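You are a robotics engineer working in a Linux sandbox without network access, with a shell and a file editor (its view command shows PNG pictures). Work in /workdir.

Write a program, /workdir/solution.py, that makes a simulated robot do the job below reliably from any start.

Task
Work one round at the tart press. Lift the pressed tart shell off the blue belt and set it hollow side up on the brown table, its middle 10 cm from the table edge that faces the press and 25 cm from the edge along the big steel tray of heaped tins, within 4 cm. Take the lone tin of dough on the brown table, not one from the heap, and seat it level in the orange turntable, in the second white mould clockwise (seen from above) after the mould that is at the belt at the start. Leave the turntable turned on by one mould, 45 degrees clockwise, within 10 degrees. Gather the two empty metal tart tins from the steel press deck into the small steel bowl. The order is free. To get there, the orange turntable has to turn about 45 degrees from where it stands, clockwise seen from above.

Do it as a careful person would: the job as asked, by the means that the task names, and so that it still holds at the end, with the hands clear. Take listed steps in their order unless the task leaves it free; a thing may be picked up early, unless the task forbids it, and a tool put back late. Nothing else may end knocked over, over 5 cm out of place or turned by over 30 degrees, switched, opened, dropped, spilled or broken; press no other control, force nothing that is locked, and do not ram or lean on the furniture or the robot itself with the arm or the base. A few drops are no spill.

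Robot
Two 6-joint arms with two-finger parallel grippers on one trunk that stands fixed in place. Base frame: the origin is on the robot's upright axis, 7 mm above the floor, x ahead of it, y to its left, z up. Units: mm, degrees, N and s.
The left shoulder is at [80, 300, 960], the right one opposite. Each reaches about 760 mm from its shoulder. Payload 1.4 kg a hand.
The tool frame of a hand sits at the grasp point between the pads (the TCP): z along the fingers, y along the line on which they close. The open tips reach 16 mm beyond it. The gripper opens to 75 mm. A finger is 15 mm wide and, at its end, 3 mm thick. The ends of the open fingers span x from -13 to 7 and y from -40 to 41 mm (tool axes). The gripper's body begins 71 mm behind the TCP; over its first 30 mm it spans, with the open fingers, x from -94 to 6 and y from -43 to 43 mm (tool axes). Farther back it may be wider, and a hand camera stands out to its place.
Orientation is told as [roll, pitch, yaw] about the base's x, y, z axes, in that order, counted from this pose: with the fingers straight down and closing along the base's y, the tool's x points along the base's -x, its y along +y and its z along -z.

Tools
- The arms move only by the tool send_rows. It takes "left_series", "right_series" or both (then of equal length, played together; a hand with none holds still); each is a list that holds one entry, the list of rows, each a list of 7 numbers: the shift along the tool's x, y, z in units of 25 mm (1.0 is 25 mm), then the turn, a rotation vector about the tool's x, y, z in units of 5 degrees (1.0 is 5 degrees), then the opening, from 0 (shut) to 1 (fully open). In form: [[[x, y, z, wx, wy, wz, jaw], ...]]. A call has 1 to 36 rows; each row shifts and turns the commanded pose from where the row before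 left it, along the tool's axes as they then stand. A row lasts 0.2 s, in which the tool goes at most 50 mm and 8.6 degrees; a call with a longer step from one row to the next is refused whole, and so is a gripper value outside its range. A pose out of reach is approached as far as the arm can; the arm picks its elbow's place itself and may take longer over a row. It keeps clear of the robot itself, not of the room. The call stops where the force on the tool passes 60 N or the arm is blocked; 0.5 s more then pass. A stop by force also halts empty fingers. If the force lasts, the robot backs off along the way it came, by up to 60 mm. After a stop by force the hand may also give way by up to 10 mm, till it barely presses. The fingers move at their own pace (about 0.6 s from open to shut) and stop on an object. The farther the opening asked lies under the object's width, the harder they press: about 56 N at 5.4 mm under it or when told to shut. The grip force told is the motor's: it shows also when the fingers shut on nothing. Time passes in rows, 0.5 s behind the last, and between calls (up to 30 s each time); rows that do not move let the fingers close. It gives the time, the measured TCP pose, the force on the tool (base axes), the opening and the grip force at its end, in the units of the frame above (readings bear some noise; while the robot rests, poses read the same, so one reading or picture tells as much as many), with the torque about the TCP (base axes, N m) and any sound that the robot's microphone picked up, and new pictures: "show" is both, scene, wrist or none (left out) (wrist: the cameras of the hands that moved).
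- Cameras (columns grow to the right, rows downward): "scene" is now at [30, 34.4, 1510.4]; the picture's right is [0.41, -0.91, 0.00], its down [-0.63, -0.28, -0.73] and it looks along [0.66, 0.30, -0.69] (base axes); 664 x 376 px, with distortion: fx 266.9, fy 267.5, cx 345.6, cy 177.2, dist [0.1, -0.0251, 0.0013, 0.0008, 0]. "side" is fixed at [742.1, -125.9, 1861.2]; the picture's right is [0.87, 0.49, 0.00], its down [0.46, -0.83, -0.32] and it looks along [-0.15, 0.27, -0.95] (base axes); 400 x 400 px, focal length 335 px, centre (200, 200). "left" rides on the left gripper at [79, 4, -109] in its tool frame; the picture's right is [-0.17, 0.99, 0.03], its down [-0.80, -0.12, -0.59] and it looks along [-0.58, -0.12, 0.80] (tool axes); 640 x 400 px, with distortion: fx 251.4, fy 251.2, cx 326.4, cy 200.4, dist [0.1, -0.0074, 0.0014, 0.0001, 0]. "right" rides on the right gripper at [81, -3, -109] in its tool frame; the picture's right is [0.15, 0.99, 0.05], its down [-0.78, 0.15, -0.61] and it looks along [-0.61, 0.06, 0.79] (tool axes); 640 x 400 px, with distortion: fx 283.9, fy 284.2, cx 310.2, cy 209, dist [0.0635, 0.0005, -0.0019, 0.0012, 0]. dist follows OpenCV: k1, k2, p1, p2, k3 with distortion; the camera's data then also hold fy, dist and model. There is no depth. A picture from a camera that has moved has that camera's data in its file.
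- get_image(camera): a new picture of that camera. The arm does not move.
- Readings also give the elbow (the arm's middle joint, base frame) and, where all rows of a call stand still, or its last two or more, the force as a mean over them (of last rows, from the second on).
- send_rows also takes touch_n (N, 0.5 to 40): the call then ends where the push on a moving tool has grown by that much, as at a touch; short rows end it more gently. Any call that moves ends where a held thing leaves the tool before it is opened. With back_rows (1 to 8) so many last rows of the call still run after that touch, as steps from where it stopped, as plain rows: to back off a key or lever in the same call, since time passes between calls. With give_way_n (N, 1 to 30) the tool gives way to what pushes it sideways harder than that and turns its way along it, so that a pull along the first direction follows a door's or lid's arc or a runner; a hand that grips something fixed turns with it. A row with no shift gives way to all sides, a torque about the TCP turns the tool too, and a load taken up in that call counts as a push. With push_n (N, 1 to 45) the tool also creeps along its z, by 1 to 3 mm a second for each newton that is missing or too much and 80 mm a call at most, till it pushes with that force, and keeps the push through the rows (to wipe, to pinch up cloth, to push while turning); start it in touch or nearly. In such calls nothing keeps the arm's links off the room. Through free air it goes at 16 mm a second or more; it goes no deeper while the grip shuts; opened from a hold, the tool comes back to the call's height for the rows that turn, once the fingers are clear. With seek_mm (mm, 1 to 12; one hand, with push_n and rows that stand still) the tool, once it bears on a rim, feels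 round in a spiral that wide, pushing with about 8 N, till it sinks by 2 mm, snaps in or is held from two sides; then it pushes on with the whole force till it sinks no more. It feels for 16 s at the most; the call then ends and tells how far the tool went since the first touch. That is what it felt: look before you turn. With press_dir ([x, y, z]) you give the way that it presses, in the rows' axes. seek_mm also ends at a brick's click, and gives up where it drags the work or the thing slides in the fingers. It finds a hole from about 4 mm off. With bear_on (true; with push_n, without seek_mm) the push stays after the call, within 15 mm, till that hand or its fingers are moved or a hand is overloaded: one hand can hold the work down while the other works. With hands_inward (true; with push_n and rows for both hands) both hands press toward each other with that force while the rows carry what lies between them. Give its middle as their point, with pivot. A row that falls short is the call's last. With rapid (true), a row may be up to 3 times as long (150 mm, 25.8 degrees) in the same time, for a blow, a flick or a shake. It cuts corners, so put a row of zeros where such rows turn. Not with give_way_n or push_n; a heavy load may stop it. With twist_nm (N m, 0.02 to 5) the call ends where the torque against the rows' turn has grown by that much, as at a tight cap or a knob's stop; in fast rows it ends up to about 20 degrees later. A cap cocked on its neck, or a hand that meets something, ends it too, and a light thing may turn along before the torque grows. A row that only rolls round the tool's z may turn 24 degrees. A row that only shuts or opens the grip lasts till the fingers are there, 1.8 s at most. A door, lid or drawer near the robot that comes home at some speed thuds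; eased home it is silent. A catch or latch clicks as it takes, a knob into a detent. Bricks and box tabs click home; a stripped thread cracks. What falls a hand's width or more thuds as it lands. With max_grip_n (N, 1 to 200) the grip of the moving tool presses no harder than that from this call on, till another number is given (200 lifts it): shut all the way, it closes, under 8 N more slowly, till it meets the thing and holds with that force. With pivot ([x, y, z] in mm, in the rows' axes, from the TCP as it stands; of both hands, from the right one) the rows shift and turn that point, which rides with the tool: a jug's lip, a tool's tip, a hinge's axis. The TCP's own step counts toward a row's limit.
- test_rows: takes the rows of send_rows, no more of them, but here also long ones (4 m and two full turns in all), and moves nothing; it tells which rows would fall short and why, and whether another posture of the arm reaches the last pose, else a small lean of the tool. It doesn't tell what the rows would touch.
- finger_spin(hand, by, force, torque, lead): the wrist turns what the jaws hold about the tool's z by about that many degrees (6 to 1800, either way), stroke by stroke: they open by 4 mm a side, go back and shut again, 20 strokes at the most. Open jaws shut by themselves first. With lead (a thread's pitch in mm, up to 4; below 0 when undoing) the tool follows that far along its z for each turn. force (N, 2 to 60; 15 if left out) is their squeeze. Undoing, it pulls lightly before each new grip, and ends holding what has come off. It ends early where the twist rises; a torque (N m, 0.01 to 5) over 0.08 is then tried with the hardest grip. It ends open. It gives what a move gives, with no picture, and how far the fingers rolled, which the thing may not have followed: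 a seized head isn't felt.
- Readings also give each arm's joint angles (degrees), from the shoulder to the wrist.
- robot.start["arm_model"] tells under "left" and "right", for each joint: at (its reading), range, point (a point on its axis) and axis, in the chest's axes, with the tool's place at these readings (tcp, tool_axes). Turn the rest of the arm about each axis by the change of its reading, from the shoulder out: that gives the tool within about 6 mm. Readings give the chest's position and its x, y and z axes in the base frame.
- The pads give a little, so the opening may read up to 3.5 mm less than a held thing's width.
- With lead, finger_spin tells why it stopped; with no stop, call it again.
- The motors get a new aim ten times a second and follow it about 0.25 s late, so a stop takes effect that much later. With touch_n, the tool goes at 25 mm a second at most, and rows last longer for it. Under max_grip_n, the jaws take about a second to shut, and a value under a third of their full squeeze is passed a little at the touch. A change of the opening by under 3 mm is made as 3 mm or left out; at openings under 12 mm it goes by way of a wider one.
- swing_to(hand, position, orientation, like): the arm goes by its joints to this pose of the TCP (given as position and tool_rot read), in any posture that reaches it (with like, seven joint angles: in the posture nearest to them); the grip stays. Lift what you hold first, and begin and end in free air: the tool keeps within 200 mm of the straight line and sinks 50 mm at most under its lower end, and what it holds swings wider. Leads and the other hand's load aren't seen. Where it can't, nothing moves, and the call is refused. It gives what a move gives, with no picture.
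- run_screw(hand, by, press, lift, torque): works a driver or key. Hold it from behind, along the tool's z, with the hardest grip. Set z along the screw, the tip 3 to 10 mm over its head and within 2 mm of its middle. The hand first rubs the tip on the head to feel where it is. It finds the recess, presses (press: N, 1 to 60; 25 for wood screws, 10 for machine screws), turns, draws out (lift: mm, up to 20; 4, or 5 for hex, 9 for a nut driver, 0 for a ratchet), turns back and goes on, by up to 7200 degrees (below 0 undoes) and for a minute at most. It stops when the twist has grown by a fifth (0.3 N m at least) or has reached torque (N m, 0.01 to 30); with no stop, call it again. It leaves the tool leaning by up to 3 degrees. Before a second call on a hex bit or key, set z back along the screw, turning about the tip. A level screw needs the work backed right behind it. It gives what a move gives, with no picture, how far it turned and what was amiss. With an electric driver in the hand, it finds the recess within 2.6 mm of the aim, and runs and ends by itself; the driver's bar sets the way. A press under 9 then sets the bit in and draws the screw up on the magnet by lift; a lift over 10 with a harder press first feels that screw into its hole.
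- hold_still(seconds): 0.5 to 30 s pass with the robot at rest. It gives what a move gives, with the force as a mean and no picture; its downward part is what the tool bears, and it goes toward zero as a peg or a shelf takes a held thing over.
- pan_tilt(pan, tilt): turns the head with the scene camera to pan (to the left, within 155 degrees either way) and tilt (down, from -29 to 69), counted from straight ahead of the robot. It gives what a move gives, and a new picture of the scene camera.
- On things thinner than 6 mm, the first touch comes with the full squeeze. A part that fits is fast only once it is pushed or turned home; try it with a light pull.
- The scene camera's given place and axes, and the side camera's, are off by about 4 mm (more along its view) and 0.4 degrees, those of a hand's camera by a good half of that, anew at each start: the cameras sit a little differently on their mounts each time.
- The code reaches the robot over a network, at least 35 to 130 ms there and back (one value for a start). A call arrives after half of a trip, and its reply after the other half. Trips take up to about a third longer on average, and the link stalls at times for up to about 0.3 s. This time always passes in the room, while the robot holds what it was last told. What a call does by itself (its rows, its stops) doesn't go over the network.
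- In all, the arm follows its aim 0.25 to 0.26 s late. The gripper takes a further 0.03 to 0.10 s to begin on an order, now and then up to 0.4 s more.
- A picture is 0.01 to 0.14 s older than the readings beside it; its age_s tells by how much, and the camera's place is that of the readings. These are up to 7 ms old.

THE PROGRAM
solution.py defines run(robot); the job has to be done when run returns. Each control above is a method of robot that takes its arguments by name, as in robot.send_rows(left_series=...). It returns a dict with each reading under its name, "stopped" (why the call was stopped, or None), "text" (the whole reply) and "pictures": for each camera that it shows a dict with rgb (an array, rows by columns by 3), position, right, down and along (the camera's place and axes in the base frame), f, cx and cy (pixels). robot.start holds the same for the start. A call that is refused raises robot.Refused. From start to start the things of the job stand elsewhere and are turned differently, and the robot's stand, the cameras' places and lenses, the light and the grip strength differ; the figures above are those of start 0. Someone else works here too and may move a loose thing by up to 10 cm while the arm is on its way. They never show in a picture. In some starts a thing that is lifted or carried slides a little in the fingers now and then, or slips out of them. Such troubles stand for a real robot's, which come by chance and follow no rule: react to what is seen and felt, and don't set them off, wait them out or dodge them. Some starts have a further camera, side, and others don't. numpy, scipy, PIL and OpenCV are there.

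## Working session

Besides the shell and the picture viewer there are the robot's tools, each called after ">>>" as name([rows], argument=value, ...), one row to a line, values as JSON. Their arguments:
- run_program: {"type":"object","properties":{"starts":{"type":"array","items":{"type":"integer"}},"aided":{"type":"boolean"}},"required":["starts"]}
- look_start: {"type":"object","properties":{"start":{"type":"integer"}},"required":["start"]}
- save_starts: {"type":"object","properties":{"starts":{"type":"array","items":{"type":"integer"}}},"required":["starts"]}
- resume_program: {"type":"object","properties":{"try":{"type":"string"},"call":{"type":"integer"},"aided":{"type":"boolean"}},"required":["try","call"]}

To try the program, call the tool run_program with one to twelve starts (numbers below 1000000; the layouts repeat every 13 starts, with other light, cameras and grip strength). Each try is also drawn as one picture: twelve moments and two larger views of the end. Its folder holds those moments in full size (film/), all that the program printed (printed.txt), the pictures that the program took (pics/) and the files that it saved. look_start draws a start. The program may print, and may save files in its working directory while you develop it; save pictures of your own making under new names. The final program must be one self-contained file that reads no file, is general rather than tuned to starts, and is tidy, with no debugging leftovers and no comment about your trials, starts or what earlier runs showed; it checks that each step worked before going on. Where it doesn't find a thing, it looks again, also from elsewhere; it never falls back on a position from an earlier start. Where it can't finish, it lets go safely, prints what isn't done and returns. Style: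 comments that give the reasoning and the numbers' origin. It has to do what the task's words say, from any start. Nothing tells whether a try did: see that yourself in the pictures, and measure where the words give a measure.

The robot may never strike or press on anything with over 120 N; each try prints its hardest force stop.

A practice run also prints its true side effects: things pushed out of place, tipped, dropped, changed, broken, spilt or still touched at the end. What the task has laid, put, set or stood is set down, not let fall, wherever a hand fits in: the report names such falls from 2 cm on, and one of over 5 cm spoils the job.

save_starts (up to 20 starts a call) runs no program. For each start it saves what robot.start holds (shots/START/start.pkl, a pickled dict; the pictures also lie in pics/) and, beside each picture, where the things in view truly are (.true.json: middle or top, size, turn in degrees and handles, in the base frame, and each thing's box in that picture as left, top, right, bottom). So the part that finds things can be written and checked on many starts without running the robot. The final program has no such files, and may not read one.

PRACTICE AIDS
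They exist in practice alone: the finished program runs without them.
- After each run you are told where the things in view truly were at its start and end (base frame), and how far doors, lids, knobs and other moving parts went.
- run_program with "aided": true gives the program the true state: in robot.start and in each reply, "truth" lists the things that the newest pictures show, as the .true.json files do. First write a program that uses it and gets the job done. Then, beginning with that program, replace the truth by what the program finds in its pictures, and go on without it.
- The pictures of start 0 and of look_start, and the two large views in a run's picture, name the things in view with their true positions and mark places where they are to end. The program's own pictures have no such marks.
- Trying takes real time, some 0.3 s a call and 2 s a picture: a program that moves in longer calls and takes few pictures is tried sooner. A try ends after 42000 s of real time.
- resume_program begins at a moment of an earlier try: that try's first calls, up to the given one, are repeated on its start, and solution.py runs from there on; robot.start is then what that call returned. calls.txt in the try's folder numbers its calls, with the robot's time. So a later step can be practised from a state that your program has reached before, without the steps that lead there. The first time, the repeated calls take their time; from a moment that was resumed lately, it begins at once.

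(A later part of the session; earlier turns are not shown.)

View /workdir/tmp/a.png

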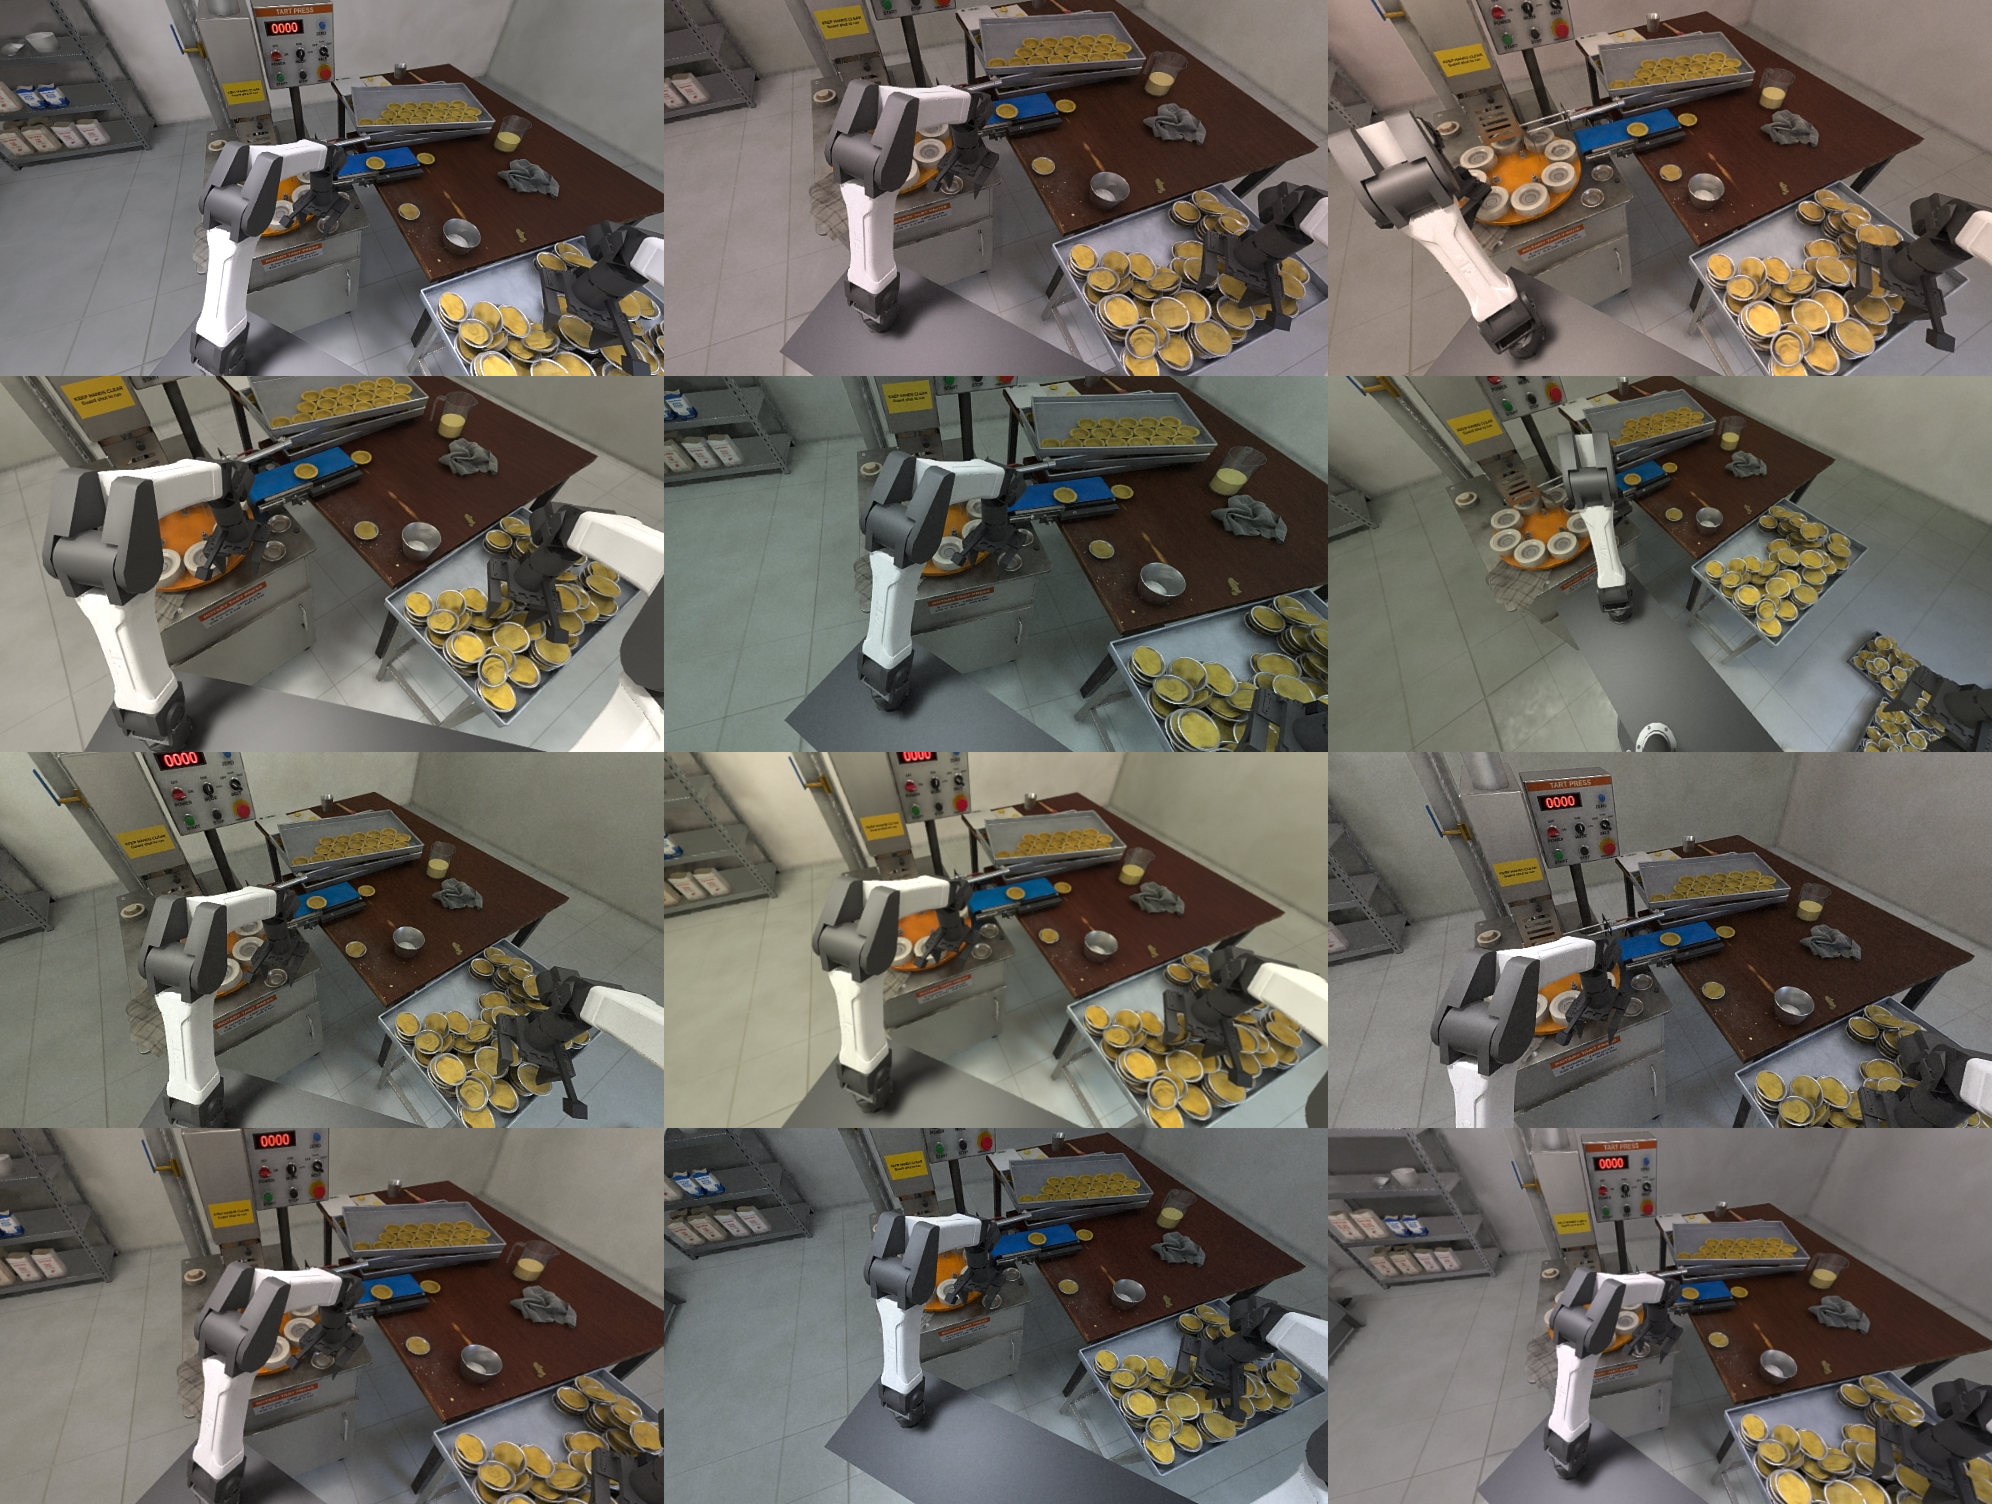

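View /workdir/tmp/b.png

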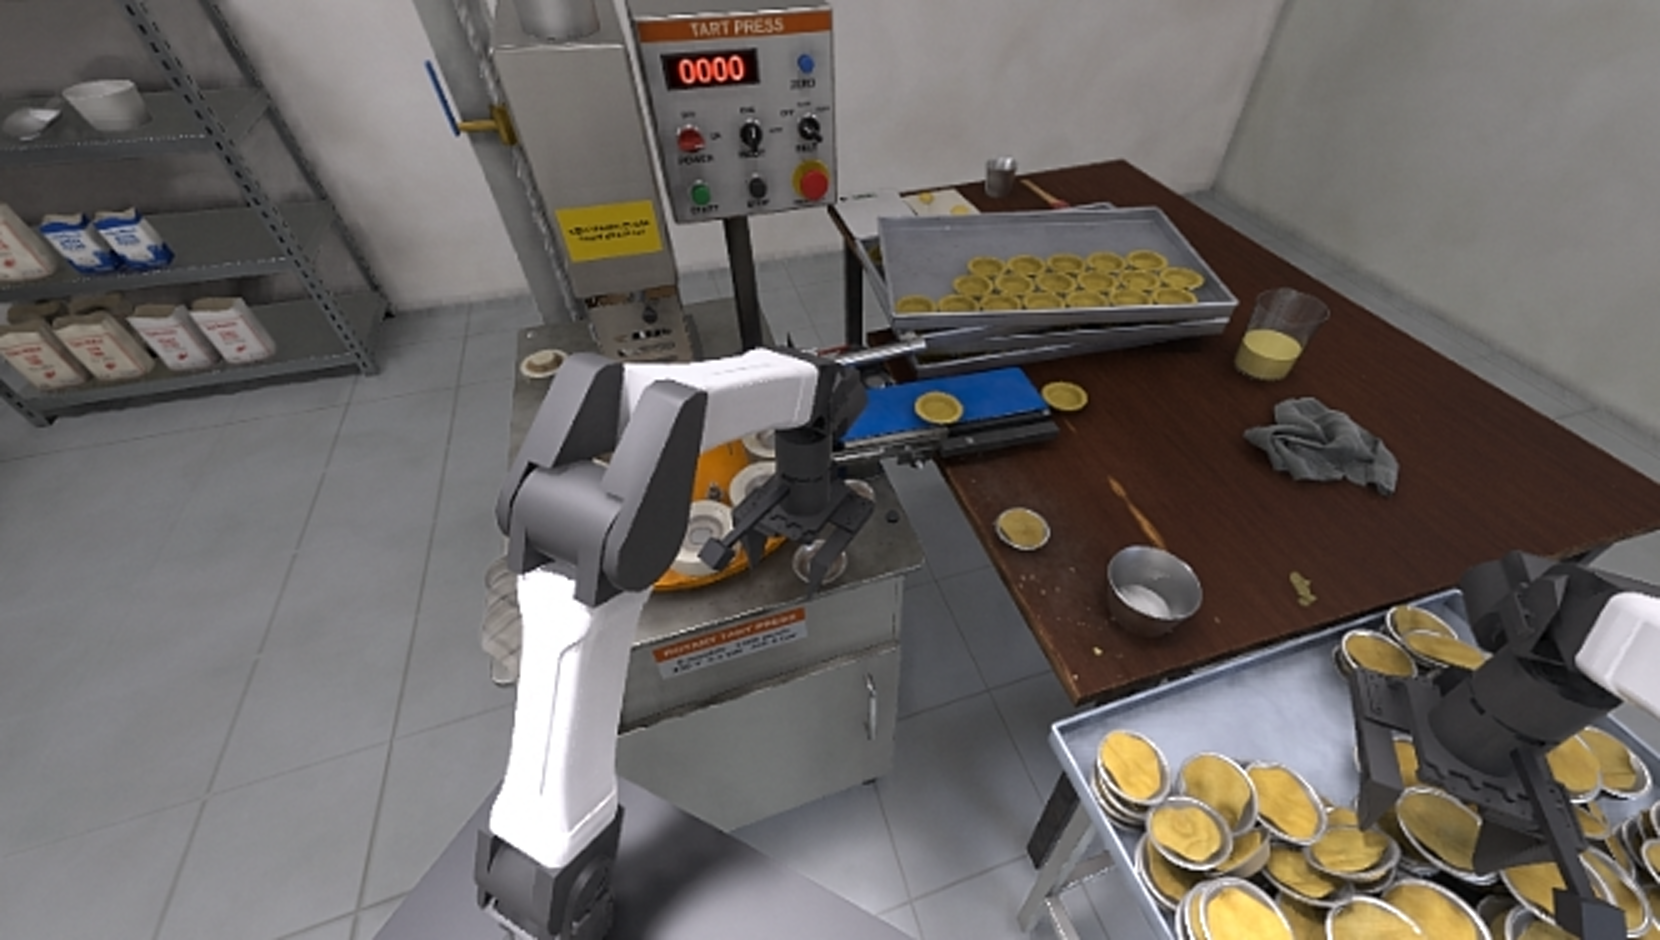

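View /workdir/tmp/c.png

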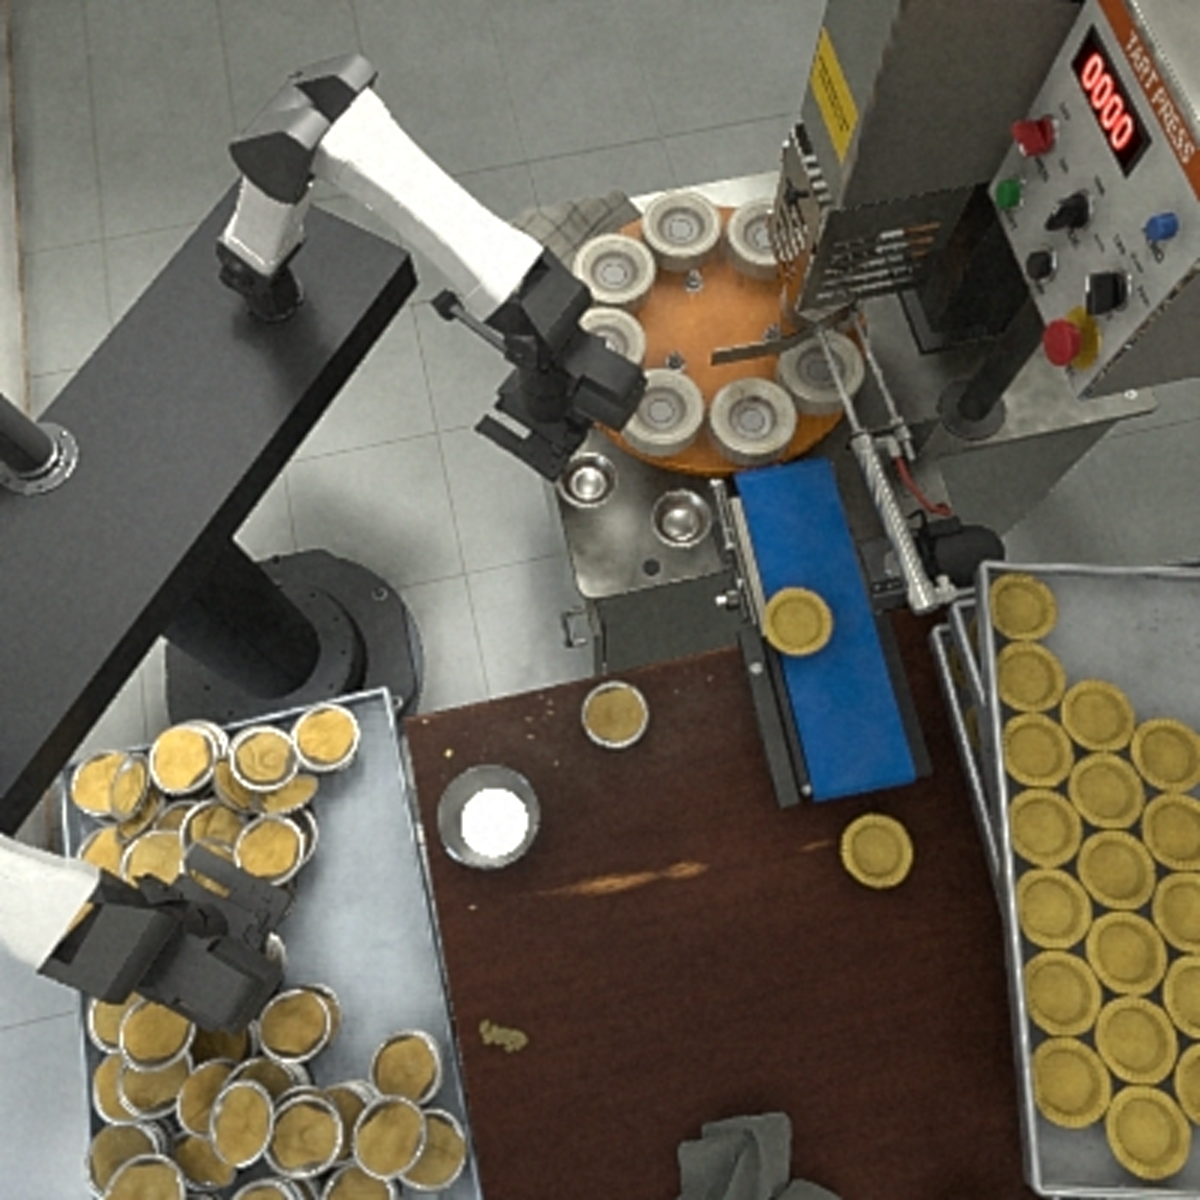

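```bash
cd /workdir; python3 -c "
import cv2,glob,numpy as np
ds=sorted(glob.glob('shots/*'),key=lambda s:int(s.split('/')[1]))
ims=[cv2.imread(d+'/pics/000_side.png') for d in ds]
ims=[i for i in ims if i is not None]
cv2.imwrite('tmp/a.png',np.vstack([np.hstack(ims[i:i+4]) for i in range(0,12,4)]))
ims=[cv2.imread(d+'/pics/000_left.png') for d in ds]
ims=[i for i in ims if i is not None]
cv2.imwrite('tmp/b.png',np.vstack([np.hstack(ims[i:i+3]) for i in range(0,9,3)]))
"
```

```text
(no output)
```

View /workdir/tmp/a.png

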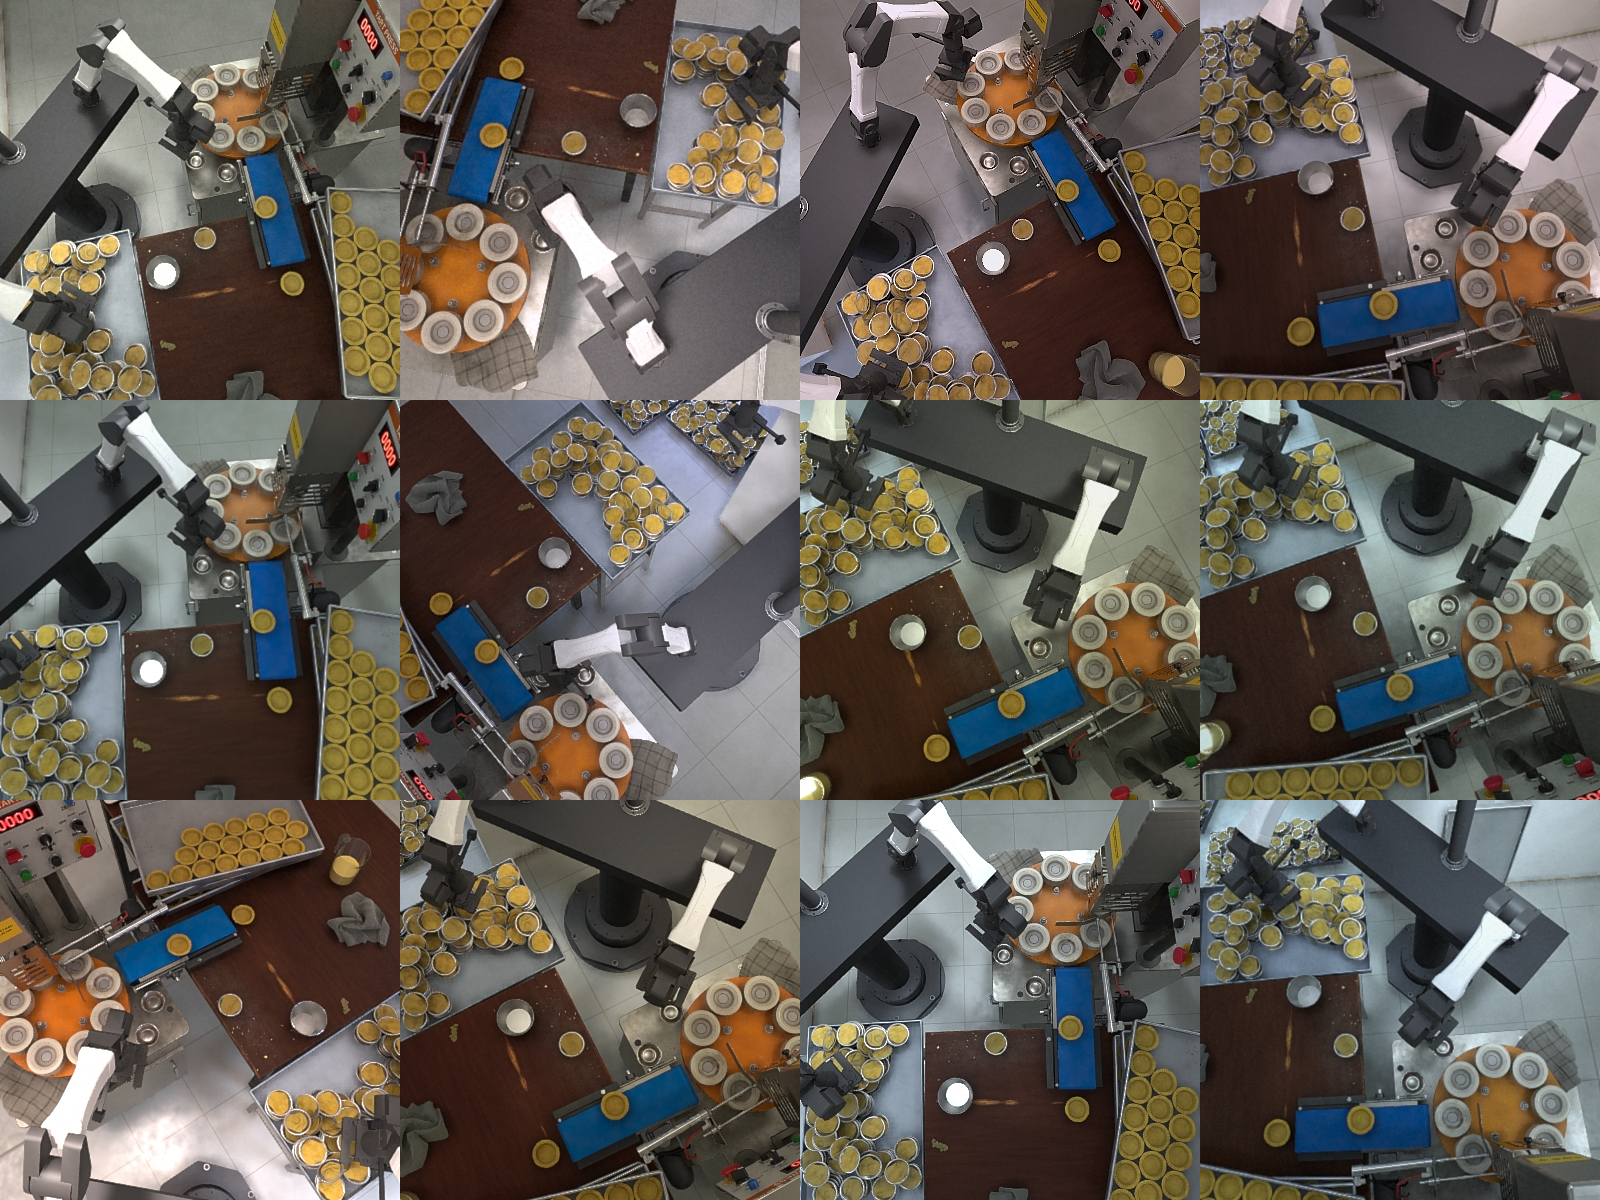

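View /workdir/tmp/b.png

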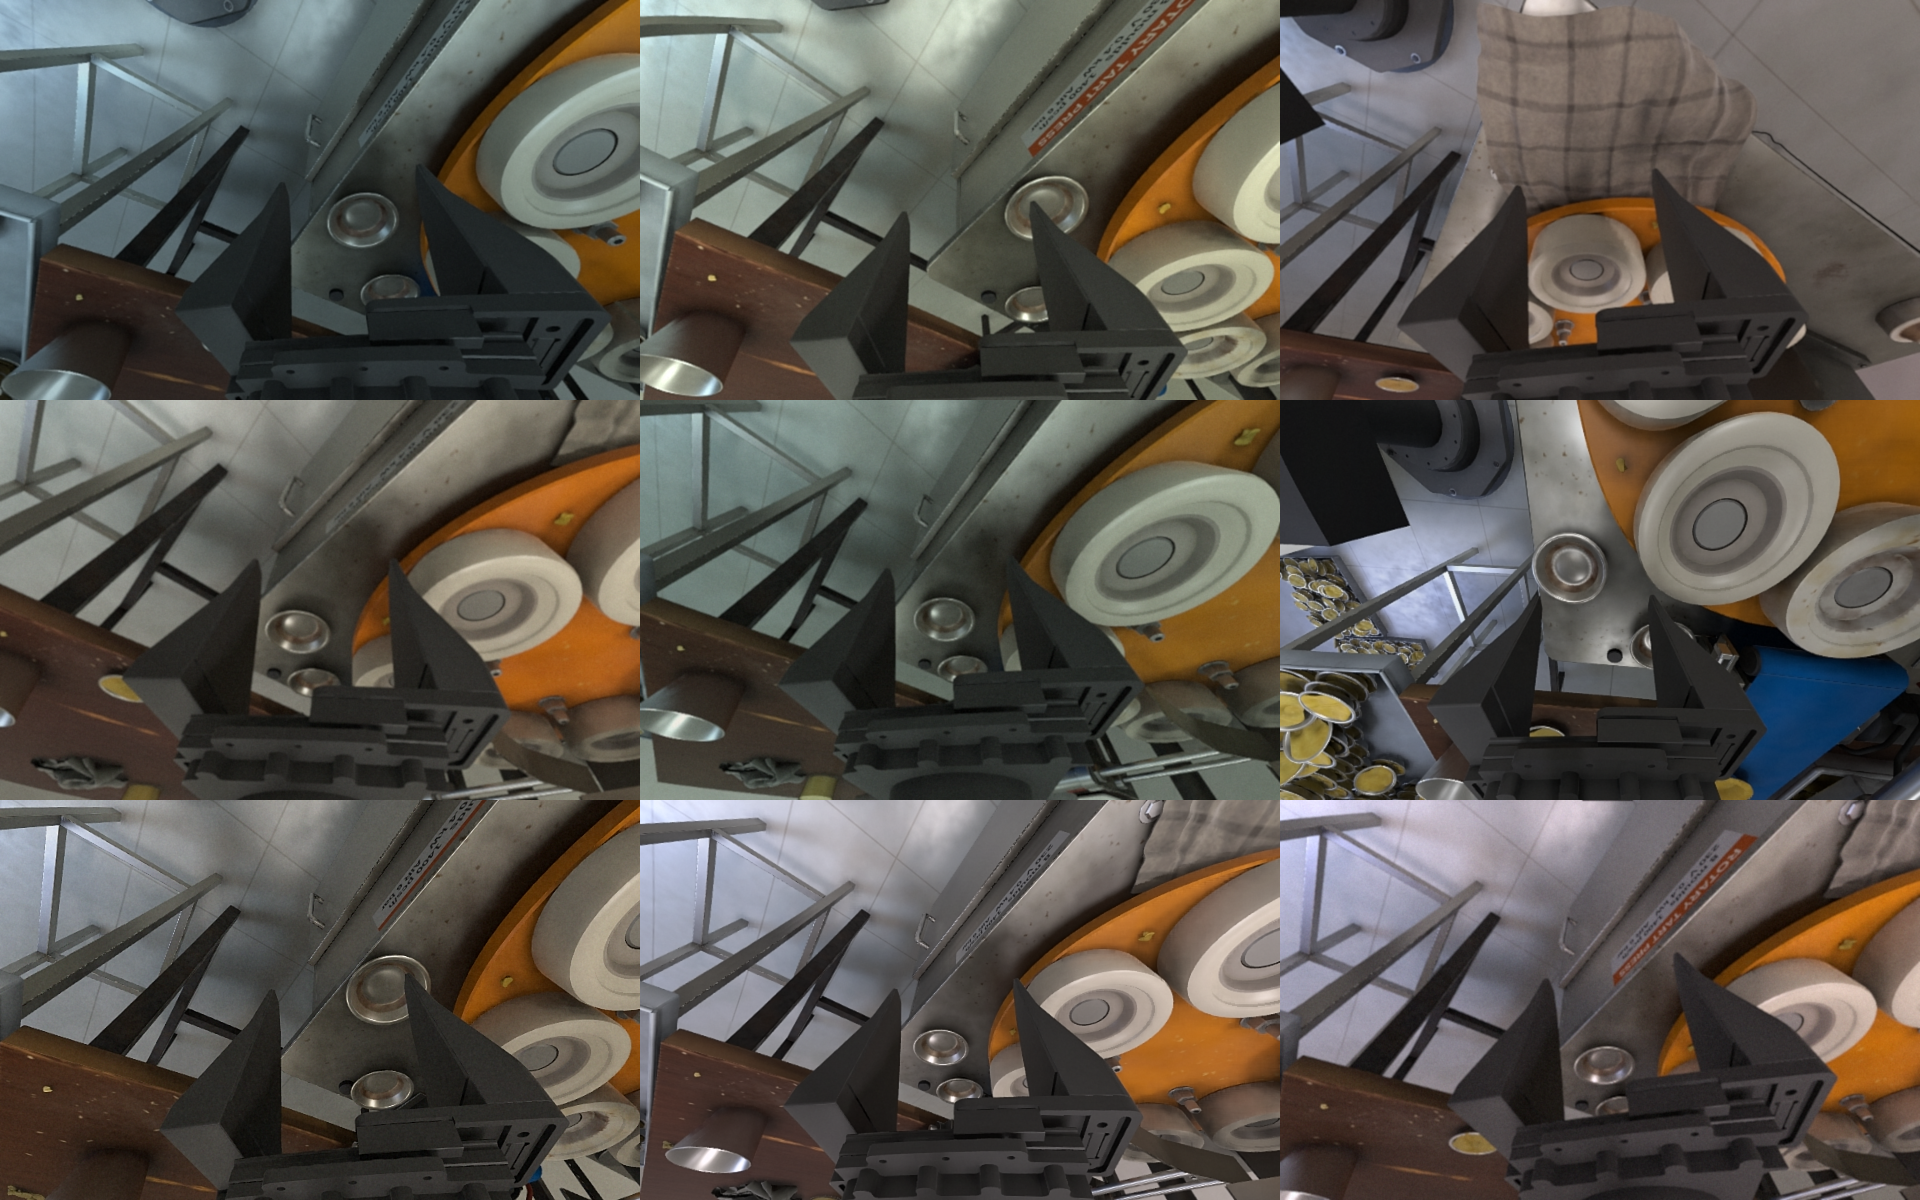

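```bash
cd /workdir
cat > lay.py <<'E'
import pickle,json,glob,os,sys
import numpy as np
np.set_printoptions(precision=0,suppress=True)
for k in range(11):
    d=f'shots/{k}'
    seen={}
    for f in glob.glob(d+'/pics/*.true.json'):
        for t in json.load(open(f))['things']:
            p=t.get('centre',t.get('top'))
            seen[(t['name'],tuple(p))]=t
    g=lambda n:[np.array(p) for (m,p) in sorted(seen) if m==n]
    T=g('orange turntable')[0]; tb=g('brown table')[0]
    yaw=[t['yaw'] for (m,p),t in seen.items() if m=='brown table'][0]
    a0=np.degrees(np.arctan2(*(tb-T)[1::-1]))
    a=np.radians(a0+23.7)
    U=np.array([np.cos(a),np.sin(a),0]);V=np.array([-np.sin(a),np.cos(a),0])
    f=lambda p:np.array([(p-T)@U,(p-T)@V,p[2]-tb[2]])
    r=lambda p:round(np.hypot(p[0]-60,p[1]-300))
    rr=lambda p:round(np.hypot(p[0]-60,p[1]+300))
    dough=[p for p in g('tin of dough') if f(p)[1]>-420][0]
    print(k,yaw+90,round(np.degrees(a),1),'J1',f(np.array([60,300,960])),'mould',f(g('front mould')[0]),'tab',f(tb),'shell',f(g('tart shell')[0]),r(g('tart shell')[0]),'tins',*[f(p)[:2] for p in g('browned tart tin')],'bowl',f(g('small steel bowl')[0])[:2],r(g('small steel bowl')[0]),rr(g('small steel bowl')[0]),'dough',f(dough)[:2],r(dough),rr(dough))
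    if k==0: print('goal',f(np.array([695,55,793])),r([695,55]))
E
python3 lay.py
```

```text
0 -48.0 -48.0 J1 [-138. -499.  167.] mould [   8. -135.   58.] tab [ 570. -250.    0.] shell [378. -12.  66.] 709 tins [ 146. -184.] [217. -91.] bowl [ 503. -362.] 655 572 dough [ 421. -215.] 627 694
goal [ 469. -190.    0.] 681
1 -43.0 -43.6 J1 [ -92. -501.  156.] mould [   8. -135.   57.] tab [ 570. -250.    0.] shell [379.  -5.  65.] 684 tins [ 134. -189.] [232. -93.] bowl [ 529. -376.] 634 597 dough [ 419. -214.] 586 728
2 -39.0 -38.9 J1 [ -70. -485.  165.] mould [   8. -135.   57.] tab [ 569. -250.    0.] shell [395. -14.  64.] 662 tins [ 169. -172.] [232. -93.] bowl [ 466. -318.] 561 654 dough [ 428. -189.] 579 772
3 -44.0 -44.1 J1 [-186. -470.  158.] mould [   8. -135.   57.] tab [ 570. -250.    0.] shell [385.  -5.  65.] 737 tins [ 170. -172.] [233. -93.] bowl [ 501. -386.] 692 581 dough [ 425. -257.] 647 672
4 -42.0 -42.4 J1 [-163. -456.  152.] mould [   8. -135.   57.] tab [ 569. -250.    0.] shell [392. -11.  65.] 711 tins [ 169. -172.] [232. -93.] bowl [ 503. -355.] 673 604 dough [ 438. -196.] 655 730
5 -1.0 -1.0 J1 [  29. -466.  165.] mould [   7. -135.   58.] tab [ 569. -250.    0.] shell [389.  -9.  65.] 582 tins [ 154. -187.] [236. -88.] bowl [ 503. -356.] 487 847 dough [ 437. -228.] 473 927
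6 -44.0 -43.9 J1 [-115. -484.  153.] mould [   8. -135.   57.] tab [ 569. -250.    0.] shell [378.  -8.  65.] 685 tins [ 135. -192.] [ 238. -109.] bowl [ 556. -305.] 694 662 dough [ 407. -224.] 583 700
7 -45.0 -45.3 J1 [-191. -486.  168.] mould [   8. -135.   57.] tab [ 569. -250.    0.] shell [380.  -2.  65.] 749 tins [ 169. -172.] [232. -93.] bowl [ 529. -326.] 738 653 dough [ 419. -201.] 674 731
8 -49.0 -49.4 J1 [-171. -528.  150.] mould [   8. -135.   57.] tab [ 569. -250.    0.] shell [376.  -1.  65.] 759 tins [ 170. -172.] [233. -93.] bowl [ 571. -375.] 757 614 dough [ 419. -218.] 666 713
9 -38.0 -38.6 J1 [-154. -463.  166.] mould [   8. -135.   57.] tab [ 569. -250.    0.] shell [400. -14.  65.] 713 tins [ 141. -172.] [253. -92.] bowl [ 533. -342.] 697 667 dough [ 428. -215.] 633 747
10 -45.0 -45.2 J1 [-176. -488.  169.] mould [   8. -134.   57.] tab [ 569. -250.    0.] shell [383.   2.  65.] 743 tins [ 131. -184.] [243. -88.] bowl [ 564. -338.] 755 654 dough [ 416. -219.] 650 712
```

```bash
cd /workdir; cat > lib0.py <<'E'
import numpy as np, cv2, pickle
from scipy.spatial.transform import Rotation as Rot
np.set_printoptions(precision=1, suppress=True, linewidth=170)
R0 = np.diag([-1., 1., -1.])
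UP = np.array([0., 0., 1.])
def unit(v):
    v = np.asarray(v, float); return v / np.linalg.norm(v)
def turn(axis, deg): return Rot.from_rotvec(unit(axis) * np.radians(deg)).as_matrix()
def from_rpy(r): return Rot.from_euler('xyz', r, degrees=True).as_matrix() @ R0
def to_rpy(R): return Rot.from_matrix(R @ R0).as_euler('xyz', degrees=True)
def aim(az, pitch, roll=0):
    return turn(UP, az) @ turn([0, 1, 0], pitch - 90) @ R0 @ turn(UP, roll)
class Kin:
    def __init__(s, model, chest):
        s.m = model; s.chest = np.array(chest, float)
        P = np.array(model['point']) + chest; A = np.array(model['axis'])
        s.P, s.A = P, A
        s.base = np.array([P[0][0], P[0][1], P[1][2]])
        s.off = np.linalg.norm(P[1] - s.base)
        s.l1 = np.linalg.norm(P[3] - P[1]); s.l2 = np.linalg.norm(P[4] - P[3])
        W = P[5] + A[5] * ((P[6] - P[5]) @ A[5])
        s.l3 = np.linalg.norm(W - P[4])
        s.Rt = np.array(model['tool_axes']).T
        s.w = s.Rt.T @ (W - np.array(model['tcp']) - chest)
    def fk(s, q):
        R = np.eye(3); t = np.zeros(3)
        for i in (0, 1, 3, 4, 5, 6):
            Ri = turn(s.A[i], q[i] - s.m['at'][i])
            t = t + R @ (s.P[i] - Ri @ s.P[i]); R = R @ Ri
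        return R @ (np.array(s.m['tcp']) + s.chest) + t, R @ s.Rt
    def ik(s, p, R):
        W = p + R @ s.w - s.base
        az = np.arctan2(W[1], W[0]); e = np.array([np.cos(az), np.sin(az), 0]); n = np.cross(UP, e)
        z = R[:, 2]
        side = np.degrees(np.arcsin(z @ n)); phi = np.arctan2(z @ e, z[2]) % (2 * np.pi)
        r = W @ e - s.off - s.l3 * np.sin(phi); h = W[2] - s.l3 * np.cos(phi)
        d = np.hypot(r, h)
        c = np.clip((d * d - s.l1 ** 2 - s.l2 ** 2) / (2 * s.l1 * s.l2), -1, 1); bend = np.arccos(c)
        q2 = np.arctan2(r, h) - np.arctan2(s.l2 * np.sin(bend), s.l1 + s.l2 * c)
        x0 = e * np.cos(phi) - UP * np.sin(phi)
        roll = np.degrees(np.arctan2(np.cross(x0, R[:, 0]) @ z, x0 @ R[:, 0]))
        q3 = np.degrees(bend) + 13.8
        return np.array([np.degrees(az), np.degrees(q2), q3, np.degrees(phi - q2) - q3, side, roll]), s.l1 + s.l2 - d
LOG = []
class Arm:
    def __init__(s, robot, side, model=None):
        s.robot, s.side = robot, side
        st = robot.start
        s.kin = Kin((model or st['arm_model'])[side], st['chest position'])
        s.take(st); s.cp, s.cR = s.p.copy(), s.R.copy(); s.jaw = s.width / 75
    def take(s, r, tag=''):
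        s.r = r; k = s.side
        s.p = np.array(r[k + '_position']); s.R = from_rpy(r[k + '_tool_rot'])
        s.width = r[k + '_grip_width']; s.force = np.array(r[k + '_wrist_force']); s.q = np.array(r[k + '_joint angles'])
    def go(s, p=None, R=None, jaw=None, step=25, rstep=7, wait=0, tag='', **kw):
        p = s.cp if p is None else np.array(p, float); R = s.cR if R is None else R
        if jaw is not None: s.jaw = jaw
        rv = Rot.from_matrix(s.cR.T @ R).as_rotvec(degrees=True)
        n = int(max(1, np.ceil(np.linalg.norm(p - s.cp) / step), np.ceil(np.linalg.norm(rv) / rstep)))
        n = min(n, 36 - wait)
        rows = []; Rc = s.cR
        for i in range(n):
            rows.append([*(Rc.T @ (p - s.cp) / n / 25), *(rv / n / 5), s.jaw])
            Rc = Rc @ Rot.from_rotvec(rv / n, degrees=True).as_matrix()
        rows += [[0] * 6 + [s.jaw]] * wait
        rows = [[float(x) for x in r] for r in rows]
        r = s.robot.send_rows(**{s.side + '_series': [rows]}, **kw)
        s.cp, s.cR = p.copy(), R.copy(); s.take(r)
        LOG.append(dict(r, tag=tag, cmd=(s.side, p, R)))
        er = Rot.from_matrix(s.R @ R.T).as_rotvec(degrees=True)
        print(len(LOG) - 1, tag, s.side[0], 't', r['time'], 'cmd', p, 'err', s.p - p, er, 'F', s.force, 'w', s.width, r[s.side + '_grasp_force'], r['stopped'] or '')
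        return r
    def az(s, p): return np.degrees(np.arctan2(p[1] - s.kin.base[1], p[0] - s.kin.base[0]))
def note(r, tag):
    LOG.append(dict(r, tag=tag)); return r
def dump():
    pickle.dump(LOG, open('log.pkl', 'wb'))
E
cat > e1.py <<'E'
def run(robot):
    try: main(robot)
    finally: dump()
def main(robot):
    note(robot.start,'start')
    tr=robot.start['truth']
    things=tr['things'] if isinstance(tr,dict) else tr
    g=lambda n:[np.array(t.get('centre',t.get('top'))) for t in things if t['name']==n]
    L=Arm(robot,'left'); Rr=Arm(robot,'right')
    r=L.go(L.cp+[0,0,100]); print(r['text'])
    L.go(); L.go(L.cp+[0,2,0]); L.go(L.cp+[0,2,0]); L.go(L.cp+[0,2,0]); L.go(L.cp+[0,-2,0]); L.go(L.cp+[0,-2,0]); L.go(L.cp+[0,-2,0]); L.go(L.cp+[0,-2,0]);L.go(L.cp+[0,-2,0])
    Rr.go(Rr.cp+[0,0,150])
    tin=g('browned tart tin')[0]; dough=[p for p in g('tin of dough') if p[1]>-100][0]; shell=g('tart shell')[0]; mould=g('front mould')[0]; bowl=g('small steel bowl')[0]
    L.go(mould+[0,0,110],aim(L.az(mould),90),show='both',tag='mould hi')
    L.go(mould+[0,0,50],aim(L.az(mould),90),show='wrist',tag='mould lo')
    L.go(tin+[0,0,130],aim(0,90),show='wrist',tag='tin hi')
    L.go(tin+[0,0,50],aim(0,70),show='wrist',tag='tin lo')
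    L.go(tin+[-20,0,30],aim(0,45),show='wrist',tag='tin flat')
    L.go(tin+[0,0,130],aim(0,60))
    a=L.az(dough)
    L.go(dough+[0,0,100],aim(a,50),show='both',tag='dough hi')
    L.go(dough+[-20,8,30],aim(a,50),show='wrist',tag='dough lo')
    L.go(dough+[-50,20,15],aim(a,38),show='wrist',tag='dough flat')
    L.go(dough+[-50,20,150],aim(a,38))
    a=L.az(shell)
    L.go(shell+[-50,0,90],aim(a,40),show='both',tag='shell hi')
    L.go(shell+[-50,4,25],aim(a,38),show='wrist',tag='shell lo')
    L.go(shell+[-100,0,150],aim(a,40))
    a=Rr.az(bowl)
    Rr.go(bowl+[-20,0,130],aim(a,65),show='wrist',tag='bowl hi')
    Rr.go([400,-250,1080],aim(40,65))
    # show the left gripper to the head camera
    L.go([420,150,1150],aim(-25,30),show='scene',tag='g1')
    L.go(R=aim(-25,30,90),show='scene',tag='g2')
    L.go(jaw=0,show='both',wait=4,tag='g3')
    L.go(R=aim(-25,30,0),show='scene',tag='g4')
    L.go([420,100,1080],aim(-30,90),jaw=1)
    Rr.go([420,-30,1050],aim(70,45),show='wrist',tag='g5')
    L.go(R=aim(-30,90,-90)); note(robot.get_image(camera='right'),'g6')
    L.go(jaw=0,wait=4); note(robot.get_image(camera='right'),'g7')
    Rr.go([300,-300,1050],aim(0,90))
    L.go([300,300,1050],aim(0,90),jaw=1)
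    L.go([200,520,1050],aim(55,90))
    L.go([0,560,1050],aim(100,90))
    note(robot.pan_tilt(pan=25,tilt=50),'head1')
    note(robot.pan_tilt(pan=-10,tilt=50),'head2')
    note(robot.pan_tilt(pan=65,tilt=50),'head3')
    note(robot.get_image(camera='side'),'side')
E
cat lib0.py e1.py > solution.py
python3 -c "
from lib0 import *
s=pickle.load(open('shots/0/start.pkl','rb'))
for h in ('left','right'):
    k=Kin(s['arm_model'][h],s['chest position']);print(k.base,k.off,k.l1,k.l2,k.l3,k.w)
    print(k.ik(np.array(s[h+'_position']),from_rpy(s[h+'_tool_rot'])))
k=Kin(s['arm_model']['left'],s['chest position'])
for p,R in [([645,74,901],aim(-21,50)),([717,242,949],aim(-5,40)),([420,150,1150],aim(-25,30)),([420,100,1080],aim(-30,90)),([0,560,1050],aim(100,90)),([300,300,1050],aim(0,90)),([428,435,961],aim(20,90))]: print(k.ik(np.array(p),R))
k=Kin(s['arm_model']['right'],s['chest position'])
for p,R in [([420,-30,1050],aim(70,45)),([570,-85,954],aim(22,65))]: print(k.ik(np.array(p),R))
"
```

```text
[ 59.9 300.1 960. ] 20.000999975001257 264.0361528276004 252.25520807309408 74.03821697697856 [ -43.9    0.  -166.3]
(array([-0.4, 26.6, 93.3, 59.6,  0.5,  0.2]), np.float64(119.16650365968087))
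[  59.9 -299.9  960. ] 20.000000000000007 263.99193169489104 252.20049563789513 74.07881306948927 [ -44.     0.  -166.2]
(array([ 0.1, 26.7, 93.4, 59.5, -0.4, -0.2]), np.float64(119.66852389147942))
(array([-21.1,  63.8,  31.7,  44.6,   0.1,  -0.1]), np.float64(6.2556880293930135))
(array([-5.1, 66.3, 21.2, 42.5,  0. , -0. ]), np.float64(1.0860218587774852))
(array([-21.5, -11.3,  94.4,  37. ,  -3. ,   1.7]), np.float64(122.33921098109647))
(array([-29.1,  50.4,  13.8, 115.8,   0. ,   0.9]), np.float64(-49.25488044780934))
(array([102.6,  10.6,  76.9,  92.5,   0. ,   2.6]), np.float64(76.32684819672329))
(array([-0. ,  4.5, 83.8, 91.6,  0. , -0. ]), np.float64(93.4009545106615))
(array([20.1, 39.1, 56.5, 84.5,  0. ,  0.1]), np.float64(35.37771660645234))
(array([ 29.7,  14.7,  79.5,  48.5,  27.2, -30.9]), np.float64(82.39619138551893))
(array([22.9, 64. , 13.8, 77.2, -0.4,  0.8]), np.float64(-8.892388896158536))
```

```bash
cd /workdir; python3 - <<'E'
s=open('e1.py').read()
s=s.replace("L.go([420,100,1080],aim(-30,90),jaw=1)","L.go([400,120,980],aim(-20,90),jaw=1)")
s=s.replace("Rr.go([420,-30,1050],aim(70,45)","Rr.go([390,-30,1110],aim(70,40)").replace("aim(-30,90,-90)","aim(-20,90,-90)")
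s=s.replace("1050],aim(0,90)","1050],aim(0,80)").replace("aim(55,90)","aim(55,80)").replace("aim(100,90)","aim(100,80)").replace("aim(a,65)","aim(a,60)")
open('e1.py','w').write(s)
E
cat lib0.py e1.py > solution.py
```

```text
(no output)
```

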